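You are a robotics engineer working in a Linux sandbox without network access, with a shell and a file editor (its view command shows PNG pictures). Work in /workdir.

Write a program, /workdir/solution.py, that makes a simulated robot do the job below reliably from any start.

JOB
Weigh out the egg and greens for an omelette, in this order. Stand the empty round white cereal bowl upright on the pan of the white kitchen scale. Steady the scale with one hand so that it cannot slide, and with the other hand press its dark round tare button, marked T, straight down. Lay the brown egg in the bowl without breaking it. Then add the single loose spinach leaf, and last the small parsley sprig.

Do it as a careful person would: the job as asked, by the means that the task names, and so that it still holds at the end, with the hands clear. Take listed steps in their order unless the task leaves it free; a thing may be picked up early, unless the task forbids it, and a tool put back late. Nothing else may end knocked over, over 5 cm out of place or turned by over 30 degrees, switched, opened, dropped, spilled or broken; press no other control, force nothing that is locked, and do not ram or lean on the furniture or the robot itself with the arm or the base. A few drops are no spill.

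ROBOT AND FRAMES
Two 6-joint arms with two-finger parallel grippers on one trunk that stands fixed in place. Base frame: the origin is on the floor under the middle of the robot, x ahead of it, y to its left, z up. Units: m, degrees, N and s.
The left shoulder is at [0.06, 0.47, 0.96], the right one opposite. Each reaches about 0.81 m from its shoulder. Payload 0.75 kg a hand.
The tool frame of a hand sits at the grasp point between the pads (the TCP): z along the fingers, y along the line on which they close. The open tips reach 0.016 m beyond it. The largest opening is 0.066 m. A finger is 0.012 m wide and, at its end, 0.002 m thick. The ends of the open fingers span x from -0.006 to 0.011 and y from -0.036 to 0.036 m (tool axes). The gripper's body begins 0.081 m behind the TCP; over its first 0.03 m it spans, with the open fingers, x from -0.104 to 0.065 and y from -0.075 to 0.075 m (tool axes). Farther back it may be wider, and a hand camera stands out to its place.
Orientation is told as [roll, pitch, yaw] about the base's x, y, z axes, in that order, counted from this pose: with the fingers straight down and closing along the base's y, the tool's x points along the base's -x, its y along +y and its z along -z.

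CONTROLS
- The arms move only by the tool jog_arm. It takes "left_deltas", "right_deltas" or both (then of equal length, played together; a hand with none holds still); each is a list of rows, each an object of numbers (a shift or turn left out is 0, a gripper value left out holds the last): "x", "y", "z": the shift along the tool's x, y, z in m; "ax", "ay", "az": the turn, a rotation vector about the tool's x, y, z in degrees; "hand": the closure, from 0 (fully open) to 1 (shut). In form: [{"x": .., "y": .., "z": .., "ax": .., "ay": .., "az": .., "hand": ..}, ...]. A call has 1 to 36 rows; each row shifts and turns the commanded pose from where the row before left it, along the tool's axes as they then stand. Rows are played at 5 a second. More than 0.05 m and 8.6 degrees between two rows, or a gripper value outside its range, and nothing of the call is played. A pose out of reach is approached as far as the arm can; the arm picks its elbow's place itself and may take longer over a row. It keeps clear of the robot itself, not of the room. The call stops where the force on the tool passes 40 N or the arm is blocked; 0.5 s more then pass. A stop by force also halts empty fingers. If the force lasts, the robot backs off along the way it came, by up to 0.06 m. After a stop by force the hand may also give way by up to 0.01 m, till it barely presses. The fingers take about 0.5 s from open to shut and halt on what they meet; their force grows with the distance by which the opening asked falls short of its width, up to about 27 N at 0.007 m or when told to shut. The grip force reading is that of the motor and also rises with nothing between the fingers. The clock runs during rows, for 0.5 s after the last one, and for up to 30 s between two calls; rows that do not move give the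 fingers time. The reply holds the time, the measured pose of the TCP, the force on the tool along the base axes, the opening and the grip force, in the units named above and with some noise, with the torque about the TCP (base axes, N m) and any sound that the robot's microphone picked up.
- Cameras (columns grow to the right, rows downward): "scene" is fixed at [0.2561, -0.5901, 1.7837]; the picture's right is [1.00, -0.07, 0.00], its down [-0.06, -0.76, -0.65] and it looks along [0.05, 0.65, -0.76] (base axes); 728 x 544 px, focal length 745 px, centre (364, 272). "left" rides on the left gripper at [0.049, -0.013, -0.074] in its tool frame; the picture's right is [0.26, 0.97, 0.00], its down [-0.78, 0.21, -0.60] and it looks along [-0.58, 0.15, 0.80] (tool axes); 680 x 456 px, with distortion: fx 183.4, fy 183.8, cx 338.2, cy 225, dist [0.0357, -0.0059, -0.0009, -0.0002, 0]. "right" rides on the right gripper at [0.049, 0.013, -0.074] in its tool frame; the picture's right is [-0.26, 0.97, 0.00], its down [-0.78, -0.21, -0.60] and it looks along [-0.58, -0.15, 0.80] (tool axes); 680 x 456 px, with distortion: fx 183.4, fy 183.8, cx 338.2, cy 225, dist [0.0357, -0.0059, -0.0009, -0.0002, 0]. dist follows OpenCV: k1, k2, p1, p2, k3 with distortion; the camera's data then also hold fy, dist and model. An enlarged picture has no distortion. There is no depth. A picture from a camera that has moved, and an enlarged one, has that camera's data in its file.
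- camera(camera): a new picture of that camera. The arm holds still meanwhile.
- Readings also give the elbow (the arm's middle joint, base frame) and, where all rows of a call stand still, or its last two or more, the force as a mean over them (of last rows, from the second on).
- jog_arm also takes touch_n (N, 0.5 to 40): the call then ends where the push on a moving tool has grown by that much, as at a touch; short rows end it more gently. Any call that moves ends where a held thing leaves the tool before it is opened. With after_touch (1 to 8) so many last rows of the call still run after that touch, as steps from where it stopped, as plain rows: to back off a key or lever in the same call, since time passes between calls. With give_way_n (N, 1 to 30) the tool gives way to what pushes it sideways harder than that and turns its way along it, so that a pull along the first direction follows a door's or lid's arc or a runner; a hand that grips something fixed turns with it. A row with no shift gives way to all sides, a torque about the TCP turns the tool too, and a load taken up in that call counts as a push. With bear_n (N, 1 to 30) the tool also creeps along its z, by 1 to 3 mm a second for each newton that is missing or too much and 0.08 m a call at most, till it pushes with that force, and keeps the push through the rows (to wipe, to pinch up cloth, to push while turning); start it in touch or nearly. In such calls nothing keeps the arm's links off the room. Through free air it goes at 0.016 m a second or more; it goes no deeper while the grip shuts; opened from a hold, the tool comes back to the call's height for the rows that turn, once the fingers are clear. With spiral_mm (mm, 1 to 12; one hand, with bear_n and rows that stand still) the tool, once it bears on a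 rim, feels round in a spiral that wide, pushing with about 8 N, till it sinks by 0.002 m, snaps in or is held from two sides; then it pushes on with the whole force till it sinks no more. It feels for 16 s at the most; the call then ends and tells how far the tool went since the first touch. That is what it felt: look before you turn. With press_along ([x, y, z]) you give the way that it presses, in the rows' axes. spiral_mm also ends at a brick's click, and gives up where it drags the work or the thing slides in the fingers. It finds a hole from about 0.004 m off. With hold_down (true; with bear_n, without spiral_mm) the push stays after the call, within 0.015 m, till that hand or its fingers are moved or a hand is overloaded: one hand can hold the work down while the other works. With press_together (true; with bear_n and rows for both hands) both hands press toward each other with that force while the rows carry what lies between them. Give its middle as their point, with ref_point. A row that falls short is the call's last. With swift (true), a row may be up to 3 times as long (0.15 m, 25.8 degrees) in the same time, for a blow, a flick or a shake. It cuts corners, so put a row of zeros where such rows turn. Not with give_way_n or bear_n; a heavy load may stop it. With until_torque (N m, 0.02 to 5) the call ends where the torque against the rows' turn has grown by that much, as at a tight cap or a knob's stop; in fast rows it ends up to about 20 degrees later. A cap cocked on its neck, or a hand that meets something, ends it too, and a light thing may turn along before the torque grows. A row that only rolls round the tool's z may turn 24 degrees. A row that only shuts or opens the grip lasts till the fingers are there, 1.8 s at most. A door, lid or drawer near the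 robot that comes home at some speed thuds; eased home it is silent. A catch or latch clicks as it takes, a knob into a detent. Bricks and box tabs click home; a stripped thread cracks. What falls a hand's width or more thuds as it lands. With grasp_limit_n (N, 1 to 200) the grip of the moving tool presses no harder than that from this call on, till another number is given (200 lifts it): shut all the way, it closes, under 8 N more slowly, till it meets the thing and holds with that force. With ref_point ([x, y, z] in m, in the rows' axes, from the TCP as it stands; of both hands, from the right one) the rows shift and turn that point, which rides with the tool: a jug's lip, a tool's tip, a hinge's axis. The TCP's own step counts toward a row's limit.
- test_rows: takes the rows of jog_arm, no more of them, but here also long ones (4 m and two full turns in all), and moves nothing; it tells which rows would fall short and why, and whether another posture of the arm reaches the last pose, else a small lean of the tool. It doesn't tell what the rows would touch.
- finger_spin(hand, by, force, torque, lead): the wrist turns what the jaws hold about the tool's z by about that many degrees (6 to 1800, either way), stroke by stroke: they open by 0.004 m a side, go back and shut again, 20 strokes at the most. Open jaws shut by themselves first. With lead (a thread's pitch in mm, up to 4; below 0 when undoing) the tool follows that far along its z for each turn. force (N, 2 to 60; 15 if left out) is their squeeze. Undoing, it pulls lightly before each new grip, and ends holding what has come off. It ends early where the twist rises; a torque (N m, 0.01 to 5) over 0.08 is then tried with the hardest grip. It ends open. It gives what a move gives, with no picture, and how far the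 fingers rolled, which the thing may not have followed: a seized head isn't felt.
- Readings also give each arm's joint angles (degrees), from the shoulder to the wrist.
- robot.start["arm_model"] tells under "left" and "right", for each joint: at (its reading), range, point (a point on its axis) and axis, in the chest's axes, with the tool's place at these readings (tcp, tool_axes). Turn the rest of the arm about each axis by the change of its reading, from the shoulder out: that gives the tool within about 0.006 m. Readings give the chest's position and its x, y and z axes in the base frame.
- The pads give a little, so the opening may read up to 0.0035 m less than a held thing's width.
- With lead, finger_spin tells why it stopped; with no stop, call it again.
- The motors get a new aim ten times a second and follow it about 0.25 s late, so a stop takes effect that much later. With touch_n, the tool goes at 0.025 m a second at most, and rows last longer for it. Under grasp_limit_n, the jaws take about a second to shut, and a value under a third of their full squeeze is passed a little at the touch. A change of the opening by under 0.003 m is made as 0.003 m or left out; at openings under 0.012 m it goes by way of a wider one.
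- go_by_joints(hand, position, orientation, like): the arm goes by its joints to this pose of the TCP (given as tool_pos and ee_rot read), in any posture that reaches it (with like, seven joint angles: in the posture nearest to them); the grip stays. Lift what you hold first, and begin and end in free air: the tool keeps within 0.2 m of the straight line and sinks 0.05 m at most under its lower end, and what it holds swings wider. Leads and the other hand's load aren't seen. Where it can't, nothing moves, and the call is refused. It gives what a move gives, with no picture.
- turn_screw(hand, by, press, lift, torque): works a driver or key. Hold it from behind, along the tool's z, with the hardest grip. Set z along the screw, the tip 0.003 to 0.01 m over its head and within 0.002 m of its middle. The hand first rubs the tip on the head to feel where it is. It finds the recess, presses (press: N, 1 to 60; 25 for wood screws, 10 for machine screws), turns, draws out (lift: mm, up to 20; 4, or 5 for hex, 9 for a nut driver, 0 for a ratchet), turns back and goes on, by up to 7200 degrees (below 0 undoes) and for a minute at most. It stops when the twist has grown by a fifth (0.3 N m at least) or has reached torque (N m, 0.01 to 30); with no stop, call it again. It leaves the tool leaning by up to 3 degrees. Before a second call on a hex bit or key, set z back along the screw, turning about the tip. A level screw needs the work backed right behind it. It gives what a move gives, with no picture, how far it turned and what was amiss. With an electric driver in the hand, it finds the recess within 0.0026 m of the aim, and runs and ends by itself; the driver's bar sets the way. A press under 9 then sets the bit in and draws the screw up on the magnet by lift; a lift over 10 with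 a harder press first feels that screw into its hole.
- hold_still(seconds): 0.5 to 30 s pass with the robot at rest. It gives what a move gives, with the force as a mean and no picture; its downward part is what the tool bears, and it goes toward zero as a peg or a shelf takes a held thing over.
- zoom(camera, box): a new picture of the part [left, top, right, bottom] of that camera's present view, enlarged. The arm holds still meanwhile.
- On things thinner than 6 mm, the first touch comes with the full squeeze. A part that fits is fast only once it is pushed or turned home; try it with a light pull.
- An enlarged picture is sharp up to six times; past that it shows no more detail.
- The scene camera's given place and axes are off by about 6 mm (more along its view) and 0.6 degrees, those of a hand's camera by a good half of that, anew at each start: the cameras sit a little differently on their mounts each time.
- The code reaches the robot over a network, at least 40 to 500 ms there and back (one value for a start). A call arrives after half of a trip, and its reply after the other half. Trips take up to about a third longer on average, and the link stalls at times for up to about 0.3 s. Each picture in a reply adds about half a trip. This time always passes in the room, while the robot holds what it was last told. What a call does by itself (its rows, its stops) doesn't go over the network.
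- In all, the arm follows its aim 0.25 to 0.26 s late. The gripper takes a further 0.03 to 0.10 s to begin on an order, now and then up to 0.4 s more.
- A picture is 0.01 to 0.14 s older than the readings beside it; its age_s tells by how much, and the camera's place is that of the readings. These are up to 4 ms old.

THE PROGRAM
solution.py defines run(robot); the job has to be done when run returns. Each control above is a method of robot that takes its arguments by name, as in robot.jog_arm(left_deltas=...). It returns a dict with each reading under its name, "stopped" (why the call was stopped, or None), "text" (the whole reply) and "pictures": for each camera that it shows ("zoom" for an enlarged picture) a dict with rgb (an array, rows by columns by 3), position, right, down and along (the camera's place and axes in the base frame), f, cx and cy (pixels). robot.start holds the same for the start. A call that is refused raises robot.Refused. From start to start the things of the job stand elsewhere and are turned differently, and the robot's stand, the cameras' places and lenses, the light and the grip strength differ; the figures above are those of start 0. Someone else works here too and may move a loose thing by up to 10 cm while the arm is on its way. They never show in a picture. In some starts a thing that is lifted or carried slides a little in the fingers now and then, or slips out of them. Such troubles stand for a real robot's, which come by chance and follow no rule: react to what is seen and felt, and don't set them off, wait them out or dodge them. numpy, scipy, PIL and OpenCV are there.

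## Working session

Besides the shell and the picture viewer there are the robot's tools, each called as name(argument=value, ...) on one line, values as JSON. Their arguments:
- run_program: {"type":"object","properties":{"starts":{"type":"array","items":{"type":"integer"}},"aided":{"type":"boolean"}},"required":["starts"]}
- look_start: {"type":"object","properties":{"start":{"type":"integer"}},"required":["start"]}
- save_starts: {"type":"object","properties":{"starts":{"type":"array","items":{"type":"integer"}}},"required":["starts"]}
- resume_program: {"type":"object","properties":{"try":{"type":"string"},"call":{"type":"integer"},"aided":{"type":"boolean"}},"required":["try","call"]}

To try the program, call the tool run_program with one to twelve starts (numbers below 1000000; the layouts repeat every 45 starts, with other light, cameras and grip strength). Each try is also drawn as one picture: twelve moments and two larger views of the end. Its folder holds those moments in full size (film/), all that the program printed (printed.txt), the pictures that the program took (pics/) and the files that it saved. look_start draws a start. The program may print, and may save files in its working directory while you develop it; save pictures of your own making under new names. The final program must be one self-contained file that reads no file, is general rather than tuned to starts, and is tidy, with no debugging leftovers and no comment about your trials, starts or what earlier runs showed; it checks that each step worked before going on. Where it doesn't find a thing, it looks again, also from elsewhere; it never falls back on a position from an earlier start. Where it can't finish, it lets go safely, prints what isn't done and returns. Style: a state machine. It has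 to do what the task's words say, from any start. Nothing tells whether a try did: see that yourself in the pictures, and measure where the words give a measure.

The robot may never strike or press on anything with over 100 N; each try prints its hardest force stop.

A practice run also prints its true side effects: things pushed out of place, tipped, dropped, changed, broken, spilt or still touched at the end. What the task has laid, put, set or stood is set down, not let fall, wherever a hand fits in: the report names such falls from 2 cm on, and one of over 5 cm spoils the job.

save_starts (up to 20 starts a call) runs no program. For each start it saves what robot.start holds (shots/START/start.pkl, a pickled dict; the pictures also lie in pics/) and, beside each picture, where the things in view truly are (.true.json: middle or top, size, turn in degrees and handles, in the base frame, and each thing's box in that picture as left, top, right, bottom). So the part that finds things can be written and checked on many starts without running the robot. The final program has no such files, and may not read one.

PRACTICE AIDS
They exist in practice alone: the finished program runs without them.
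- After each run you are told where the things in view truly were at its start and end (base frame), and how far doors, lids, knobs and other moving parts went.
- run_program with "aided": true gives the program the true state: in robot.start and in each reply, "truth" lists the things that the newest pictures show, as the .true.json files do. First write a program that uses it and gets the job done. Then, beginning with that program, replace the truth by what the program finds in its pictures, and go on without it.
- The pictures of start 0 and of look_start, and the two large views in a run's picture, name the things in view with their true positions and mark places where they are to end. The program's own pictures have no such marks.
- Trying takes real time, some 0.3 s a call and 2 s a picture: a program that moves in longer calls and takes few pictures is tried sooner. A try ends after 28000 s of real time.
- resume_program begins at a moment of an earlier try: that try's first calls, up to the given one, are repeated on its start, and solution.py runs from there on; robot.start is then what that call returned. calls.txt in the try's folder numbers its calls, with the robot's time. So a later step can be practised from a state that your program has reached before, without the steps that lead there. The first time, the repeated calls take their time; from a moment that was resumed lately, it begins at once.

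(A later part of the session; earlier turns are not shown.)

```bash
cd /workdir && sed -n 185,215p src/40_job.py && cat src/20_arm.py
```

```text
                break
        if self.scale is None:
            self.tries[BOWL] += 2
            raise Setback("the scale is not in sight")
        if scale is not None and self.scale is not scale:
            for arm in self.arms:
                arm.forget()
            raise Setback("the scale has been moved")
        for thing in (BOWL, *FOODS):
            self.spot(view, thing, WORK_AREA)
        # The counter is convex, so it holds everything between the things that lie on it.
        covered = [self.scale.corners()[:, :2]] + [seen.outline for seen in self.foods.values()]
        if self.bowl is not None:
            covered.append(self.bowl[:2] + rings(FOOT_RADIUS))
        self.hull = ConvexHull(np.vstack(covered))
        return State.NEXT if self.calibrated() else State.CALIBRATE

    def calibrate(self):
        """Let each hand look at the scale until two looks agree on how its readings are off."""
        looks = ((0.36, 24, 0), (0.27, 0, 0), (0.31, 10, 20), (0.31, 10, -20), (0.40, 15, 0), (0.42, 24, 15))
        for arm in self.arms[::-1]:
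            for distance, lean, swerve in looks:
                if len(arm.sightings) >= 2:
                    break
                if arm.mount is None and not arm.sightings:
                    arm.measure_mount()
                target = at(self.scale.place(0.35 * BUTTON), SCALE_TOP)
                self.bring(arm, arm.viewpoint(target, distance, np.radians(lean), np.radians(swerve)), FULL_OPENING)
                if arm.mount is None:
                    arm.measure_mount()
                arm.calibrate(self.scale, self.bowl)
# ---------------------------------------------------------------- kinematics

@dataclass
class Pose:
    point: np.ndarray
    axes: np.ndarray

    def shifted(self, vector):
        return Pose(self.point + vector, self.axes)

    def carry(self, local):
        return self.point + np.asarray(local) @ self.axes.T

    def local(self, points):
        return (np.asarray(points) - self.point) @ self.axes

    def toward(self, other, share):
        return Pose(self.point + share * (other.point - self.point),
                    self.axes @ turn(share * turn_of(self.axes.T @ other.axes)))

    def gap(self, other):
        return norm(other.point - self.point), norm(turn_of(self.axes.T @ other.axes))


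def read_pose(reply, side):
    turned = Rotation.from_euler("xyz", reply[f"{side}_ee_rot"], degrees=True).as_matrix()
    return Pose(np.array(reply[f"{side}_tool_pos"]), turned @ FINGERS_DOWN)


def arm_points(side, joints):
    """Elbow, wrist and the tool's pose."""
    waist = rot_z(joints[0])
    elbow = SHOULDERS[side] + waist @ rot_y(joints[SHOULDER]) @ UPPER_ARM
    forearm = waist @ rot_y(joints[SHOULDER] + joints[ELBOW])
    wrist = elbow + FOREARM * forearm[:, 2]
    axes = forearm @ rot_z(joints[3]) @ rot_y(joints[PITCH]) @ rot_z(joints[5])
    return elbow, wrist, Pose(wrist + HAND * axes[:, 2], axes)


def forward(side, joints):
    return arm_points(side, joints)[2]


def inverse(side, pose):
    """Joints with the elbow up; a pose out of reach gives the stretched arm."""
    wrist = pose.point - HAND * pose.axes[:, 2] - SHOULDERS[side]
    upper, kink = norm(UPPER_ARM), np.arctan2(UPPER_ARM[0], UPPER_ARM[2])
    bend = np.arccos(np.clip((wrist @ wrist - upper ** 2 - FOREARM ** 2) / (2 * upper * FOREARM), -1, 1))
    waist = bearing(wrist)
    shoulder = (np.arctan2(norm(wrist[:2]), wrist[2]) - kink
                - np.arctan2(FOREARM * np.sin(bend), upper + FOREARM * np.cos(bend)))
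    rest = (rot_z(waist) @ rot_y(shoulder + bend + kink)).T @ pose.axes
    return np.array([waist, shoulder, bend + kink, np.arctan2(rest[1, 2], rest[0, 2]),
                     np.arccos(np.clip(rest[2, 2], -1, 1)), np.arctan2(rest[2, 1], -rest[2, 0])])


def tool_axes(facing, lean=0.0, lean_toward=None):
    """Fingers down with the camera looking toward the bearing facing, then their tips swung out by lean."""
    toward = facing if lean_toward is None else lean_toward
    return rot_z(toward) @ rot_y(-lean) @ rot_z(facing - toward) @ FINGERS_DOWN


def rows_between(start, goal):
    """Rows for jog_arm that take the command from one pose to the other."""
    distance, angle = start.gap(goal)
    count = int(max(distance / 0.048, angle / np.radians(8.4))) + 1
    poses = [start.toward(goal, share) for share in np.linspace(0, 1, count + 1)]
    steps = [np.r_[a.local(b.point), np.degrees(turn_of(a.axes.T @ b.axes))] for a, b in zip(poses, poses[1:])]
    return [dict(zip(("x", "y", "z", "ax", "ay", "az"), map(float, step))) for step in steps]


# ---------------------------------------------------------------- an arm

class Arm:
    """Moves one arm in true coordinates: corrects its readings and takes up its joints' friction.

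    Things are approached and left by the shoulder alone. At the counter's height that is a
    vertical move, and no other joint has to turn round on the way.
    """

    # How far a command must lead each joint to move it.
    DRAG = np.radians([0.15, 1.0, 0.35, 0.2, 0.25, 0.2])
    JOINT_LOW = np.radians([-150, -85, 25, -150, 15, -168])
    JOINT_HIGH = np.radians([150, 66, 160, 150, 123, 168])
    # With a straighter elbow, the friction of shoulder and elbow together reads like a collision.
    STRETCHED = np.radians(49)

    def __init__(self, robot, side):
        self.robot, self.side, self.shoulder = robot, side, SHOULDERS[side]
        self.mount, self.clicks = None, 0
        self.forget()
        self.drag, self.lead = self.DRAG.copy(), np.zeros(6)
        self.take(robot.start)
        self.home = inverse(side, Pose(self.shoulder + [0.26, 0.0, 0.19], FINGERS_DOWN))

    def take(self, reply):
        self.read = read_pose(reply, self.side)
        self.joints = inverse(self.side, self.read)
        self.opening = reply[f"{self.side}_opening"]
        self.clicks += "click" in str(reply.get("heard", ""))

    @property
    def pose(self):
        return self.pose_at(self.joints)

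    def pose_at(self, joints):
        return forward(self.side, joints + self.offsets).shifted(self.shift)

    def joints_for(self, pose):
        return inverse(self.side, pose.shifted(-self.shift)) - self.offsets

    def reaches(self, pose):
        joints = self.joints_for(pose)
        return bool(np.all((joints > self.JOINT_LOW) & (joints < self.JOINT_HIGH)))

    def outward(self, xy):
        return bearing(xy[:2] - self.shoulder[:2])

    def distance(self, xy):
        return norm(np.asarray(xy)[..., :2] - self.shoulder[:2])

    def raised(self, joints, height):
        return joints - np.eye(6)[SHOULDER] * height / self.distance(self.pose_at(joints).point)

    def over(self, pose, height):
        return self.raised(self.joints_for(pose), height)

    def folded(self, joints):
        """Joint positions that lead from these to an unstretched arm, by the shoulder and then by the elbow."""
        bend = self.STRETCHED - joints[ELBOW]
        if bend < np.radians(1):
            return [joints]
        corner = joints - bend / 2 * (np.eye(6)[SHOULDER] - np.eye(6)[PITCH])
        return [joints, np.minimum(corner, self.JOINT_HIGH), corner + bend * (np.eye(6)[ELBOW] - np.eye(6)[PITCH])]

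    def viewpoint(self, target, distance, lean=0.0, swerve=0.0):
        """Joints with which the camera sees the target from the distance, as steeply as the arm can."""
        toward = self.outward(target) + swerve
        sight = CAMERA + distance * rot_y(np.radians(-7))[:, 2]
        for lean in np.arange(lean, np.radians(62), np.radians(3)):
            axes = tool_axes(toward, lean)
            joints = self.joints_for(Pose(target - axes @ sight, axes))
            if joints[ELBOW] > self.STRETCHED and joints[PITCH] < self.JOINT_HIGH[PITCH]:
                break
        return self.folded(joints)[-1]

    # ---- moving

    def jog(self, rows, **options):
        for first in range(0, len(rows), 36):
            reply = self.robot.jog_arm(**{f"{self.side}_deltas": rows[first:first + 36]}, **options)
            self.take(reply)
            trace("  jog", self.side, reply["time"], len(rows), self.pose.point, "L %.3f" % norm(arm_points(self.side, self.joints)[1] - self.shoulder), "F %.0f" % norm(reply[self.side + "_wrist_force"]), reply[self.side + "_wrist_force"][2], "o", self.opening, reply.get("heard") or "", "STOP " + reply["stopped"][:230] if reply["stopped"] else "", dev_note(self, reply))
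            if reply["stopped"]:
                self.lead = np.zeros(6)
                raise Setback(f"the {self.side} arm was " + reply["stopped"].split(";")[0])

    def follow(self, path, opening=None):
        """Go through the joint positions, one for each row, with the command leading them as needed."""
        joints, rows, before = self.joints, [], np.clip(self.lead / self.drag, -1, 1)
        command = forward(self.side, joints + self.lead)
        for target in np.clip(path, self.JOINT_LOW, self.JOINT_HIGH):
            self.lead = np.clip(self.lead + 4 * (target - joints), -self.drag, self.drag)
            if target[ELBOW] < self.STRETCHED:
                pair = [SHOULDER, ELBOW]
                self.lead[pair] *= np.abs(target - joints)[pair] > 1e-4
            joints, goal = target, forward(self.side, target + self.lead)
            rows += rows_between(command, goal)
            command = goal
        if opening is not None:
            rows[-min(3, len(rows)) if opening > self.opening else 0]["hand"] = closure(opening)
        self.jog(rows)
        if np.max(np.abs(joints - self.joints)) > np.radians(6):
            raise Setback(f"the {self.side} arm did not get where it was sent")
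        # What a joint falls short by after it has turned round tells its drag.
        after = self.lead / self.drag
        lesson = (np.abs(after - before) > 1.9) * after * (joints - self.joints)
        self.drag = np.clip(self.drag + 0.3 * lesson, 0.5 * self.DRAG, 1.8 * self.DRAG)
        self.lead = after * self.drag
        trace("     miss", np.degrees(joints - self.joints).round(2), "drag", np.degrees(self.drag).round(2), after.round(1))

    def paced(self, corners, step):
        """Joint positions for the rows of a way through the corners that begins and ends gently."""
        poses = [self.pose_at(joints) for joints in corners]
        gaps = np.array([a.gap(b) for a, b in zip(poses, poses[1:])])
        rows = np.r_[0.0, np.cumsum(np.max(gaps / [step, np.radians(250 * step)], 1) + 1e-9)]
        shares = np.linspace(0, 1, int(rows[-1]) + 3)[1:]
        shares += 0.4 * (shares ** 2 * (3 - 2 * shares) - shares)
        return list(np.array([np.interp(shares * rows[-1], rows, joint) for joint in np.transpose(corners)]).T)

    def glide(self, joints, step=0.015, opening=None):
        self.follow(self.paced([self.joints, joints], step), opening)

    def rise(self, height, step=0.012):
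        end = self.pose.point[2] + height
        for _ in range(3):
            self.glide(self.raised(self.joints, end - self.pose.point[2]), step)
            if end - self.pose.point[2] < max(0.2 * height, 0.005):
                break

    def descend(self, pose, heights):
        """Come down toward the pose through the heights over it, as long as nothing is in the way."""
        for height in heights:
            self.glide(self.over(pose, height), 0.008)
            if self.pose.point[2] > pose.point[2] + height + 0.009:
                raise Setback("something is in the fingers' way")

    def nudge(self, height):
        """Shift the command by the shoulder alone, however far that takes it from the hand."""
        command = self.joints + self.lead
        goal = self.raised(command, height)
        self.jog(rows_between(forward(self.side, command), forward(self.side, goal)))
        self.lead = goal - self.joints

    @property
    def push(self):
        """How far the command lies under the hand, beyond what friction takes up."""
        return (self.lead - self.drag)[SHOULDER] * self.distance(self.pose.point)

    def lower(self, end, push, stride=0.004):
        """Feel down to the height end; tell whether something holds the hand up against the push."""
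        while self.push < push:
            left = self.pose.point[2] - self.push - end
            if left < 0.0005:
                return False
            self.nudge(-min(stride, left))
        return True

    def set_opening(self, opening):
        self.jog([{"hand": closure(opening)}, {}])

    def grip(self, force):
        self.jog([{"hand": 1.0}, {}], grasp_limit_n=force)
        self.settle()

    def settle(self):
        """Wait for the fingers to come to rest."""
        for _ in range(5):
            opening = self.opening
            self.jog([{}])
            if opening - self.opening < 0.0005:
                break

    def scrape_shut(self, force):
        """Shut fingers whose tips rest on something, easing off them until they slide and at last lift."""
        height, sliding = self.pose.point[2], False
        self.nudge(self.push + 0.6 * self.drag[SHOULDER] * self.distance(self.pose.point))
        self.jog([{"hand": 1.0}], grasp_limit_n=force)
        for _ in range(30):
            opening = self.opening
            if sliding:
                self.jog([{}])
            elif self.pose.point[2] < height + 0.0005:
                self.nudge(0.002)
            else:
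                break
            sliding = opening - self.opening > 0.0005

    # ---- seeing

    def raw_view(self, points):
        """A picture by the hand's camera, enlarged to the points if they are in view."""
        lens, first = View(self.robot.start["pictures"][self.side]), read_pose(self.robot.start, self.side)
        lens.position = self.read.carry(first.local(lens.position))
        lens.axes = lens.axes @ first.axes @ self.read.axes.T
        box = self.corrected(lens).box(points)
        if box is None:
            return View(self.robot.camera(camera=self.side)["pictures"][self.side])
        return View(self.robot.zoom(camera=self.side, box=box)["pictures"]["zoom"])

    def corrected(self, view):
        pose = self.pose
        view.position = pose.carry(self.read.local(view.position) + (0.0 if self.mount is None else self.mount))
        view.axes = view.axes @ self.read.axes @ pose.axes.T
        return view

    def look(self, xy, reach, z=SCALE_TOP):
        view = self.corrected(self.raw_view(at(xy[:2] + reach * heading(degrees(0, 330, 30)), z)))
        trace("  look", self.side, dev_keep(view))
        return view

    # ---- calibration

    def forget(self):
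        self.offsets, self.shift, self.sightings = np.zeros(6), np.zeros(3), []

    def measure_mount(self):
        """Find where the camera sits from how it sees the open fingertips."""
        around_tips = self.pose.carry([[x, y, TIP] for x in (-0.02, 0.03) for y in (-0.06, 0.06)])
        self.mount = find_mount(self.raw_view(around_tips), self.read.point, self.read.axes, self.opening)
        trace("mount", self.side, self.mount)
        if self.mount is not None:
            self.forget()

    def calibrate(self, scale, bowl):
        """Learn the joints' offsets from one more look at the scale."""
        view = self.look(scale.xy, 0.16 if self.sightings else 0.19)
        seen, covariance, score = sight_scale(view, scale, bowl)
        trace("sight", self.side, score, (seen[:3] - np.r_[scale.xy, SCALE_TOP]) * 1000, np.degrees(seen[3:]))
        if score < 0.5:
            return
        pose = self.pose
        floor = np.diag([0.001] * 3 + [np.radians(0.25)] * 3) ** 2
        sightings = self.sightings + [(self.joints, pose.local(seen[:3]), pose.axes.T @ turn(seen[3:]),
                                       at(scale.xy, SCALE_TOP), np.linalg.inv(np.linalg.cholesky(covariance + floor)))]
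        working = inverse(self.side, Pose(self.shoulder + [0.45, 0.0, 0.0], FINGERS_DOWN))

        def residuals(values):
            offsets, shift = values[:6], at(values[6:], 0.0)
            # However far the joints are off, the fingertips mostly are so by millimetres only.
            drift = forward(self.side, working + offsets).point - forward(self.side, working).point
            misses = [offsets / np.radians(4), shift[:2] / 0.012, drift / 0.012]
            for joints, point, axes, middle, weight in sightings:
                hand = forward(self.side, joints + offsets).shifted(shift)
                misses.append(weight @ np.r_[hand.carry(point) - middle, turn_of(hand.axes @ axes)])
            return np.concatenate(misses)

        result = least_squares(residuals, np.r_[self.offsets, self.shift[:2]], x_scale=0.01)
        trace("calibrate", self.side, 2 * result.cost, np.degrees(result.x[:6]).round(1), result.x[6:] * 1000)
        if 2 * result.cost < 30 + 15 * len(sightings):
            self.offsets, self.shift, self.sightings = result.x[:6], at(result.x[6:], 0.0), sightings
```

```bash
cd /workdir && cat src/30_plan.py
```

```text
# ---------------------------------------------------------------- room for the hand

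# Rail, motor, camera and wrist of the gripper, in tool axes.
GRIPPER_BOXES = (((-0.030, -0.075, -0.101), (0.030, 0.075, -0.073)),
                 ((-0.115, -0.027, -0.134), (-0.050, 0.027, -0.083)),
                 ((0.038, -0.030, -0.094), (0.065, 0.030, -0.069)),
                 ((-0.030, -0.030, -0.230), (0.030, 0.030, -0.110)))
ROOMY = 0.012
RELAY_COST = 6.0
WORST_COST = 40.0


def box_surface(low, high, spacing):
    ticks = [np.linspace(a, b, int(np.ceil((b - a) / spacing)) + 1) for a, b in zip(low, high)]
    points = np.stack(np.meshgrid(*ticks), -1).reshape(-1, len(low))
    return points[np.any((points == low) | (points == high), 1)]


@lru_cache(maxsize=None)
def gripper_surface(opening_mm, spacing=0.007):
    """Points on the gripper, in tool axes."""
    parts = [box_surface(low, high, 1.3 * spacing) for low, high in GRIPPER_BOXES]
    for back in np.arange(0.0, 0.086, 0.7 * spacing):
        middle = np.interp(back, [0.0, 0.06], [TIP_MIDDLE, 0.0])
        half = np.interp(back, [0.0, 0.03, 0.06], [TIP_HALF_WIDTH, 0.016, 0.028])
        thick = np.interp(back, [0.0, 0.02, 0.046, 0.06], [0.003, 0.011, 0.022, 0.026])
        section = box_surface((middle - half, 0.0), (middle + half, thick), spacing) + [0.0, opening_mm / 2000]
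        parts += [at(section * [1, side], TIP - back) for side in (-1, 1)]
    return np.vstack(parts)


@lru_cache(maxsize=None)
def wall_distances():
    """Distance from the bowl's wall for each millimetre of radius and height."""
    wall = np.vstack([np.linspace(a, b, 12) for a, b in zip(BOWL_WALL, BOWL_WALL[1:])])
    grid = np.stack(np.meshgrid(*[np.arange(140) * 0.001] * 2, indexing="ij"), -1)
    return norm(grid[:, :, None] - wall).min(-1) - WALL_HALF


def bowl_balls(foot):
    spokes = heading(degrees(0, 345, 15))
    return np.vstack([np.c_[foot + at(radius * spokes, z), np.full(len(spokes), 0.005)] for radius, z in BOWL_WALL[1:]])


def arm_balls(arm, pose, opening=0.0):
    """Balls that cover an arm's gripper and forearm at the pose, with room to spare."""
    elbow, wrist, _ = arm_points(arm.side, arm.joints_for(pose))
    hand = pose.carry(gripper_surface(round(1000 * opening), 0.022))
    return np.vstack([np.c_[hand, np.full(len(hand), 0.02)], np.c_[np.linspace(wrist, elbow, 8), np.full(8, 0.06)]])


def in_hand(pose, balls):
    return np.c_[pose.local(balls[:, :3]), balls[:, 3]]


def lowest_tip(axes, opening=0.0):
    """The point of the fingertips, in tool axes, that first meets a level surface."""
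    corners = np.array([[TIP_MIDDLE + x * TIP_HALF_WIDTH, y * (opening / 2 + 0.002), TIP] for x in (-1, 1) for y in (-1, 1)])
    heights = corners @ axes[2]
    return np.average(corners, 0, np.exp((heights.min() - heights) / 0.0007))


@dataclass
class Room:
    """What stands on the counter.

    The fingertips may touch whatever is no higher than floor. The bowl counts as larger by berth.
    """
    scale: Scale
    bowl: np.ndarray
    balls: np.ndarray
    floor: float = COUNTER
    berth: float = 0.0

    def also(self, balls):
        return replace(self, balls=np.vstack([self.balls, balls]))

    def distance(self, points, tips=False):
        beyond = np.concatenate([np.abs(self.scale.local(points)) - SCALE_HALF, points[..., 2:] - SCALE_TOP], -1)
        scale = norm(np.maximum(beyond, 0)) + np.minimum(beyond.max(-1), 0)
        distance = np.minimum(points[..., 2] - COUNTER + tips, scale + tips * (self.floor >= SCALE_TOP))
        if self.bowl is not None:
            offset = points - self.bowl
            radius, height = (np.clip(np.rint(1000 * v), 0, 139).astype(int) for v in (norm(offset[..., :2]), offset[..., 2]))
            distance = np.minimum(distance, wall_distances()[radius, height] - self.berth)
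        if len(self.balls):
            flat = points.reshape(-1, 3)
            gaps = (cdist(flat, self.balls[:, :3]) - self.balls[:, 3]).min(1)
            distance = np.minimum(distance, gaps.reshape(distance.shape))
        return distance

    def gap(self, balls, tips=False):
        return np.min(self.distance(balls[..., :3], tips) - balls[..., 3], -1)

    def clearance(self, pose, opening, touching=True):
        local = gripper_surface(round(1000 * opening), 0.007 if touching else 0.012)
        points = pose.carry(local)
        top = max(SCALE_TOP + BOWL_HEIGHT, np.max(self.balls[:, 2] + self.balls[:, 3], initial=0.0))
        near = points[:, 2] < top + 0.04
        return np.min(self.distance(points[near], touching & (local[near, 2] > TIP - 0.025)), initial=0.04)

    def crowding(self, pose, opening):
        """The cost of coming down to the pose so near to other things."""
        least = ROOMY
        for height in (0.0, 0.02, 0.045):
            least = min(least, self.clearance(pose.shifted(height * UP), opening))
            if least < 0.001:
                return np.inf
        return ((ROOMY - least) / 0.005) ** 2


# ---------------------------------------------------------------- choosing poses

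@dataclass
class Choice:
    """A pose for an arm, the opening with which it goes there, and what speaks against it."""
    cost: float
    arm: Arm = None
    pose: Pose = None
    opening: float = 0.0
    detail: object = None

    def __bool__(self):
        return bool(self.cost < WORST_COST)


def cheapest(choices):
    return min(choices, key=lambda choice: choice.cost, default=Choice(np.inf))


def strain(arm, points, axes, laden=False):
    """The cost of stretching the arm to the poses."""
    stretch = norm(points - HAND * axes[..., 2] - arm.shoulder - arm.shift)
    easy, unit, most = (0.555, 0.011, 0.587) if laden else (0.56, 0.02, 0.605)
    return np.where(stretch < most, (np.maximum(stretch - easy, 0) / unit) ** 2.5, np.inf)


def choose(arm, room, points, axes, costs, openings, further=None, laden=False):
    """The cheapest pose that the arm reaches with room for its hand; its detail is its index."""
    costs = costs + strain(arm, points, axes, laden)
    openings = np.broadcast_to(openings, costs.shape)
    best = Choice(WORST_COST)
    for k in np.argsort(costs):
        if costs[k] >= best.cost - 0.05:
            break
        pose = Pose(points[k], axes[k])
        if not arm.reaches(pose):
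            continue
        cost = costs[k] + room.crowding(pose, openings[k])
        if further and cost < best.cost:
            cost += further(k, pose)
        if cost < best.cost:
            best = Choice(cost, arm, pose, float(openings[k]), k)
    return best


def stances(outward, spins, leans, swerves=(0.0,)):
    """Tool axes that lean about the bearing outward and are spun about the fingers; and their three angles."""
    angles = np.array([(spin, lean, swerve) for spin, lean, swerve in product(spins, leans, swerves) if lean or not swerve])
    return np.array([tool_axes(outward + swerve + spin, lean, outward + swerve) for spin, lean, swerve in angles]), *angles.T


def plan_touch(arm, room, points, costs, lean_scale, grain):
    """A pose in which the shut fingertips come down on one of the points on the scale; its detail is that one's index."""
    axes, spins, leans, swerves = stances(arm.outward(points[0]), degrees(-120, 120, 30 * grain),
                                          degrees(0, 56, 4 * grain), degrees(-60, 60, 15 * grain))
    tips = np.array([a @ lowest_tip(a) for a in axes])
    costs = np.add.outer(costs, (leans / lean_scale) ** 2 + 0.15 * spins ** 2 + 0.3 * swerves ** 2)
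    best = choose(arm, replace(room, floor=SCALE_TOP, berth=0.004), (points[:, None] - tips).reshape(-1, 3),
                  np.tile(axes, (len(points), 1, 1)), costs.ravel(), 0.0)
    return replace(best, detail=best.detail // len(axes)) if best else best


# Places on the scale's casing, off its pan, for the steadying hand; and what speaks against each.
STEADY_PLACES = np.array([[0.090, -0.064], [0.072, -0.068], [-0.102, 0.052], [-0.102, -0.052], [-0.102, 0.0]])
STEADY_COSTS = np.array([0.0, 0.3, 3.0, 3.0, 3.5])


def plan_press(arm, room):
    return plan_touch(arm, room, at(room.scale.place(BUTTON), BUTTON_TOP)[None], np.zeros(1), np.radians(16), 1)


def plan_tare(arms, room, steady_costs):
    """The pressing arm's pose, with the steadying arm's as its detail."""
    places = at(room.scale.place(STEADY_PLACES), SCALE_TOP)
    plans = []
    for presser, holder in (arms, arms[::-1]):
        press = plan_press(presser, room)
        if press.cost < cheapest(plans).cost and press:
            beside = room.also(arm_balls(presser, press.pose))
            steady = plan_touch(holder, beside, places, steady_costs, np.radians(35), 2)
            plans.append(replace(press, cost=press.cost + steady.cost, detail=steady))
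    return cheapest(plans)


def plan_food_grasp(arm, room, food, seen, bias=0.0):
    """A grasp across the food; its detail is the width that the fingers should find."""
    options = []
    tilts = [tilt for tilt in degrees(-24, 24, 8) if food.tilt_cost * tilt ** 2 < 5]
    for swing, place in product(degrees(-90, 80, 10), food.grips):
        along, across = heading(seen.angle + swing), heading(seen.angle + swing + np.pi / 2)
        offsets = seen.outline - seen.xy
        strip = offsets[np.abs(offsets @ along - place) < 0.009] @ across
        cost = food.turn_cost * swing ** 2 + (place / 0.025) ** 2
        if len(strip) < 20 or np.ptp(strip) > 0.058 or cost > 8:
            continue
        width = np.ptp(strip)
        grip = at(seen.xy + place * along + (strip.min() + strip.max()) / 2 * across, seen.floor + food.middle)
        cost += (max(width - 0.043, 0) / 0.008) ** 2 + (max(0.026 - width, 0) / 0.005) ** 2
        for facing in (seen.angle + swing, seen.angle + swing + np.pi):
            spin = wrap(facing - arm.outward(seen.xy))
            for lean, tilt in product(degrees(-45, 45, 7.5), tilts):
                axes = rot_z(facing) @ rot_x(tilt + bias) @ rot_y(-lean) @ FINGERS_DOWN
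                if food is SPINACH:
                    # Only the lowest part of the fingertips gets hold of the leaf's edge.
                    point = at(grip, seen.floor) - axes @ lowest_tip(axes) - 0.006 * at(axes[:, 2], 0.0)
                else:
                    point = grip - axes @ [TIP_MIDDLE, 0.0, TIP - food.bite]
                opening = min(width + 0.022, FULL_OPENING)
                tip_drop = TIP * axes[2, 2] + TIP_MIDDLE * axes[2, 0] - TIP_HALF_WIDTH * abs(axes[2, 0]) - opening / 2 * abs(axes[2, 1])
                point[2] = max(point[2], seen.floor + 0.001 - tip_drop)
                awkward = min(food.lean_cost * lean ** 2, 12 + 4 * lean ** 2) + food.tilt_cost * tilt ** 2 + 0.05 * spin ** 4
                options.append((point, axes, cost + awkward, opening, width))
    if not options:
        return Choice(np.inf)
    points, axes, costs, openings, widths = map(np.array, zip(*options))
    best = choose(arm, replace(room, floor=seen.floor), points, axes, costs, openings)
    return replace(best, detail=widths[best.detail]) if best else best


RIM_GRIP = np.array([0.0693, 0.053])
RIM_LEAN = np.radians(16)
RIM_SAG = np.radians(6)
RIM_OPENING = 0.042


def rim_pose(arm, foot, inward, lean):
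    """Fingers astride the bowl's wall, at the place from which its middle lies toward the bearing inward."""
    sideways = -np.pi / 2 if arm.side == "left" else np.pi / 2
    axes = tool_axes(inward + sideways, lean, inward)
    return Pose(foot + at(-RIM_GRIP[0] * heading(inward), RIM_GRIP[1]) - TIP_MIDDLE * axes[:, 0], axes)


def plan_rim(arm, room, feet, costs, lean, further=None):
    """A hold on the rim of the bowl standing at one of the feet; its detail is that foot."""
    swerves = degrees(-60, 60, 15)
    poses = [rim_pose(arm, foot, arm.outward(foot) + swerve, lean) for foot in feet for swerve in swerves]
    best = choose(arm, replace(room, bowl=None), np.array([pose.point for pose in poses]),
                  np.array([pose.axes for pose in poses]), np.add.outer(costs, swerves ** 2).ravel(), RIM_OPENING,
                  further and (lambda k, _: further(k // len(swerves))), laden=True)
    return replace(best, detail=feet[best.detail // len(swerves)]) if best else best


def plan_release(arm, room, food, load, opening):
    """Where in the bowl to let go of the food, whose balls load gives in tool axes: as low as it goes."""
    outward = arm.outward(room.bowl)
    axes, spins, leans, _ = stances(outward, degrees(-150, 150, 30), degrees(0, 54, 6))
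    offsets = rings(0.010, 0.020) if food is EGG else rings(0.010, 0.020, 0.030)
    middle = np.average(load[:, :3], 0, load[:, 3] ** 2)
    middles = np.repeat(room.bowl + at(offsets, BOWL_HEIGHT + 0.05), len(axes), 0)
    axes = np.tile(axes, (len(offsets), 1, 1))
    costs = np.tile(2 * leans ** 2 + 0.1 * spins ** 2, len(offsets))
    near = np.isfinite(strain(arm, at(middles, room.bowl[2] + 0.02) - axes @ middle, axes))
    middles, axes, costs = middles[near], axes[near], costs[near]
    if not len(costs):
        return Choice(np.inf)
    spread = np.einsum("nij,bj->nbi", axes, load[:, :3] - middle)
    inside = replace(room, balls=room.balls[norm(room.balls[:, :2] - room.bowl[:2]) < RIM_RADIUS])
    for _ in range(10):
        middles[:, 2] -= np.maximum((inside.distance(middles[:, None] + spread) - load[:, 3]).min(1), 0)
    if food is EGG:
        # To one side, where it leaves room for the greens.
        aside = room.bowl[:2] + 0.018 * heading(outward + (np.pi / 2 if arm.side == "right" else -np.pi / 2))
        costs = costs + (norm(middles[:, :2] - aside) / 0.02) ** 2
    lifts = np.array([0.0, 0.003] if food is EGG else [0.0, 0.005, 0.010, 0.016])
    middles = (middles + lifts[:, None, None] * UP).reshape(-1, 3)
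    axes, costs = np.tile(axes, (len(lifts), 1, 1)), np.add.outer(300 * lifts, costs).ravel()
    height = np.maximum(middles[:, 2] - room.bowl[2] - BOWL_FLOOR - food.middle, 0)
    return choose(arm, room, middles - axes @ middle, axes, costs + (height / (0.005 if food is EGG else 0.011)) ** 2, opening)


def reach_cost(arm, bowl):
    """Roughly what it costs the arm to lay something in the bowl."""
    return (max(arm.distance(bowl) - 0.565, 0) / 0.03) ** 2


def plan_bowl_on_pan(arm, arms, room, foods):
    """The bowl on the pan, as near its middle as reaching it, the button and its inside allows."""
    offsets = rings(0.011, 0.022, 0.033, count=12)
    feet = at(room.scale.place(PAN) + offsets, SCALE_TOP)
    costs = (norm(offsets) / 0.012) ** 2 + 12 * (norm(offsets) > 0.025)
    for k, foot in enumerate(feet):
        handed_on = RELAY_COST + min(reach_cost(other, foot) for other in arms)
        for seen in foods:
            direct = min((reach_cost(other, foot) + (max(other.distance(seen.xy) - 0.57, 0) / 0.04) ** 2 for other in arms))
            costs[k] += 0.6 * min(direct, handed_on)

    @lru_cache(maxsize=None)
    def pressing(k):
        return min(min(plan_press(other, replace(room, bowl=feet[k])).cost for other in arms), 20)

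    return plan_rim(arm, room, feet, costs - costs.min(), RIM_LEAN + RIM_SAG, pressing)


def spots_within(hull, margin):
    grid = np.stack(np.meshgrid(np.arange(*WORK_AREA[:, 0], 0.015), np.arange(-0.25, 0.25, 0.015)), -1).reshape(-1, 2)
    return grid[np.all(grid @ hull.equations[:, :2].T + hull.equations[:, 2] < -margin, 1)]


def plan_bowl_relay(giver, taker, room, hull):
    """A place on the counter or the scale from which the other arm can take the bowl on."""
    spots = spots_within(hull, FOOT_RADIUS)
    on_scale = np.all(np.abs(room.scale.local(spots) - PAN) < PAN_HALF - FOOT_RADIUS + 0.006, 1)
    feet, costs = [], []
    for foot in at(spots, np.where(on_scale, SCALE_TOP, COUNTER))[taker.distance(spots) < 0.69]:
        gap = replace(room, bowl=None, floor=foot[2]).gap(bowl_balls(foot), True)
        if gap > 0.004:
            feet.append(foot)
            costs.append((max(0.02 - gap, 0) / 0.008) ** 2 + (max(taker.distance(foot) - 0.64, 0) / 0.02) ** 2)
    return plan_rim(giver, room, np.array(feet), np.array(costs), RIM_LEAN + RIM_SAG) if feet else Choice(np.inf)


def plan_food_relay(grasp, taker, room, food, seen, hull):
    """A place on the counter from which the other arm can take the food on; its detail is the food lying there."""
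    options = []
    for xy, angle in product(spots_within(hull, 0.022), degrees(-150, 180, 30)):
        far = max(taker.distance(xy) - 0.55, 0)
        if far < 0.13 and grasp.arm.distance(xy) < 0.7:
            askew = np.sin(seen.angle + angle - taker.outward(xy)) ** 2
            cost = food.lean_cost * (far / 0.15) ** 2 + 15 * far * askew * food.turn_cost + 0.1 * angle ** 2
            point = at(xy, COUNTER) + rot_z(angle) @ (grasp.pose.point - at(seen.xy, seen.floor))
            options.append((point, rot_z(angle) @ grasp.pose.axes, cost, np.r_[xy, angle]))
    if not options:
        return Choice(np.inf)
    points, axes, costs, places = map(np.array, zip(*options))

    def laid(k):
        return seen.moved(places[k, :2], places[k, 2], COUNTER)

    def hemmed_in(k, _):
        gap = room.gap(laid(k).balls, True)
        return (max(0.03 - gap, 0) / 0.012) ** 2 if gap > 0.005 else np.inf

    best = choose(grasp.arm, room, points, axes, costs, grasp.opening, hemmed_in)
    if not best:
        return best
    taken = plan_food_grasp(taker, room, food, laid(best.detail))
    return replace(best, cost=0.5 * best.cost + taken.cost, detail=laid(best.detail))


# ---------------------------------------------------------------- ways through the air

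def travel(arm, end, room, load=None, opening=None, step=0.028):
    """Take the arm to the joint position end, rising over whatever is in the way of its hand or its load."""
    leaving, arriving = arm.folded(arm.joints), arm.folded(end)[::-1]
    if norm(end - arm.joints) < np.radians(6):
        leaving, arriving = [arm.joints], [end]
    way = np.linspace(leaving[-1], arriving[0], 17)
    heights = np.array([arm.pose_at(joints).point[2] for joints in way])
    lifts = np.maximum(np.linspace(heights[0], heights[-1], len(way)) - heights, 0)
    width = max(arm.opening, opening or 0.0)

    def free(joints):
        pose = arm.pose_at(joints)
        return (room.clearance(pose, width, False) > 0.024
                and (load is None or room.gap(np.c_[pose.carry(load[:, :3]), load[:, 3]]) > 0.02))

    for k, joints in enumerate(way):
        while lifts[k] < 0.16 and not free(arm.raised(joints, lifts[k])):
            lifts[k] += 0.01
    lifts = ndimage.uniform_filter1d(ndimage.maximum_filter1d(lifts, 5), 3)
    middle = [way[0]] + [arm.raised(joints, lift) for joints, lift in zip(way, lifts)] + [way[-1]]
    legs = list(zip(leaving, leaving[1:])) + [middle] + list(zip(arriving, arriving[1:]))
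    arm.follow([joints for leg in legs for joints in arm.paced(leg, step)], opening)
```

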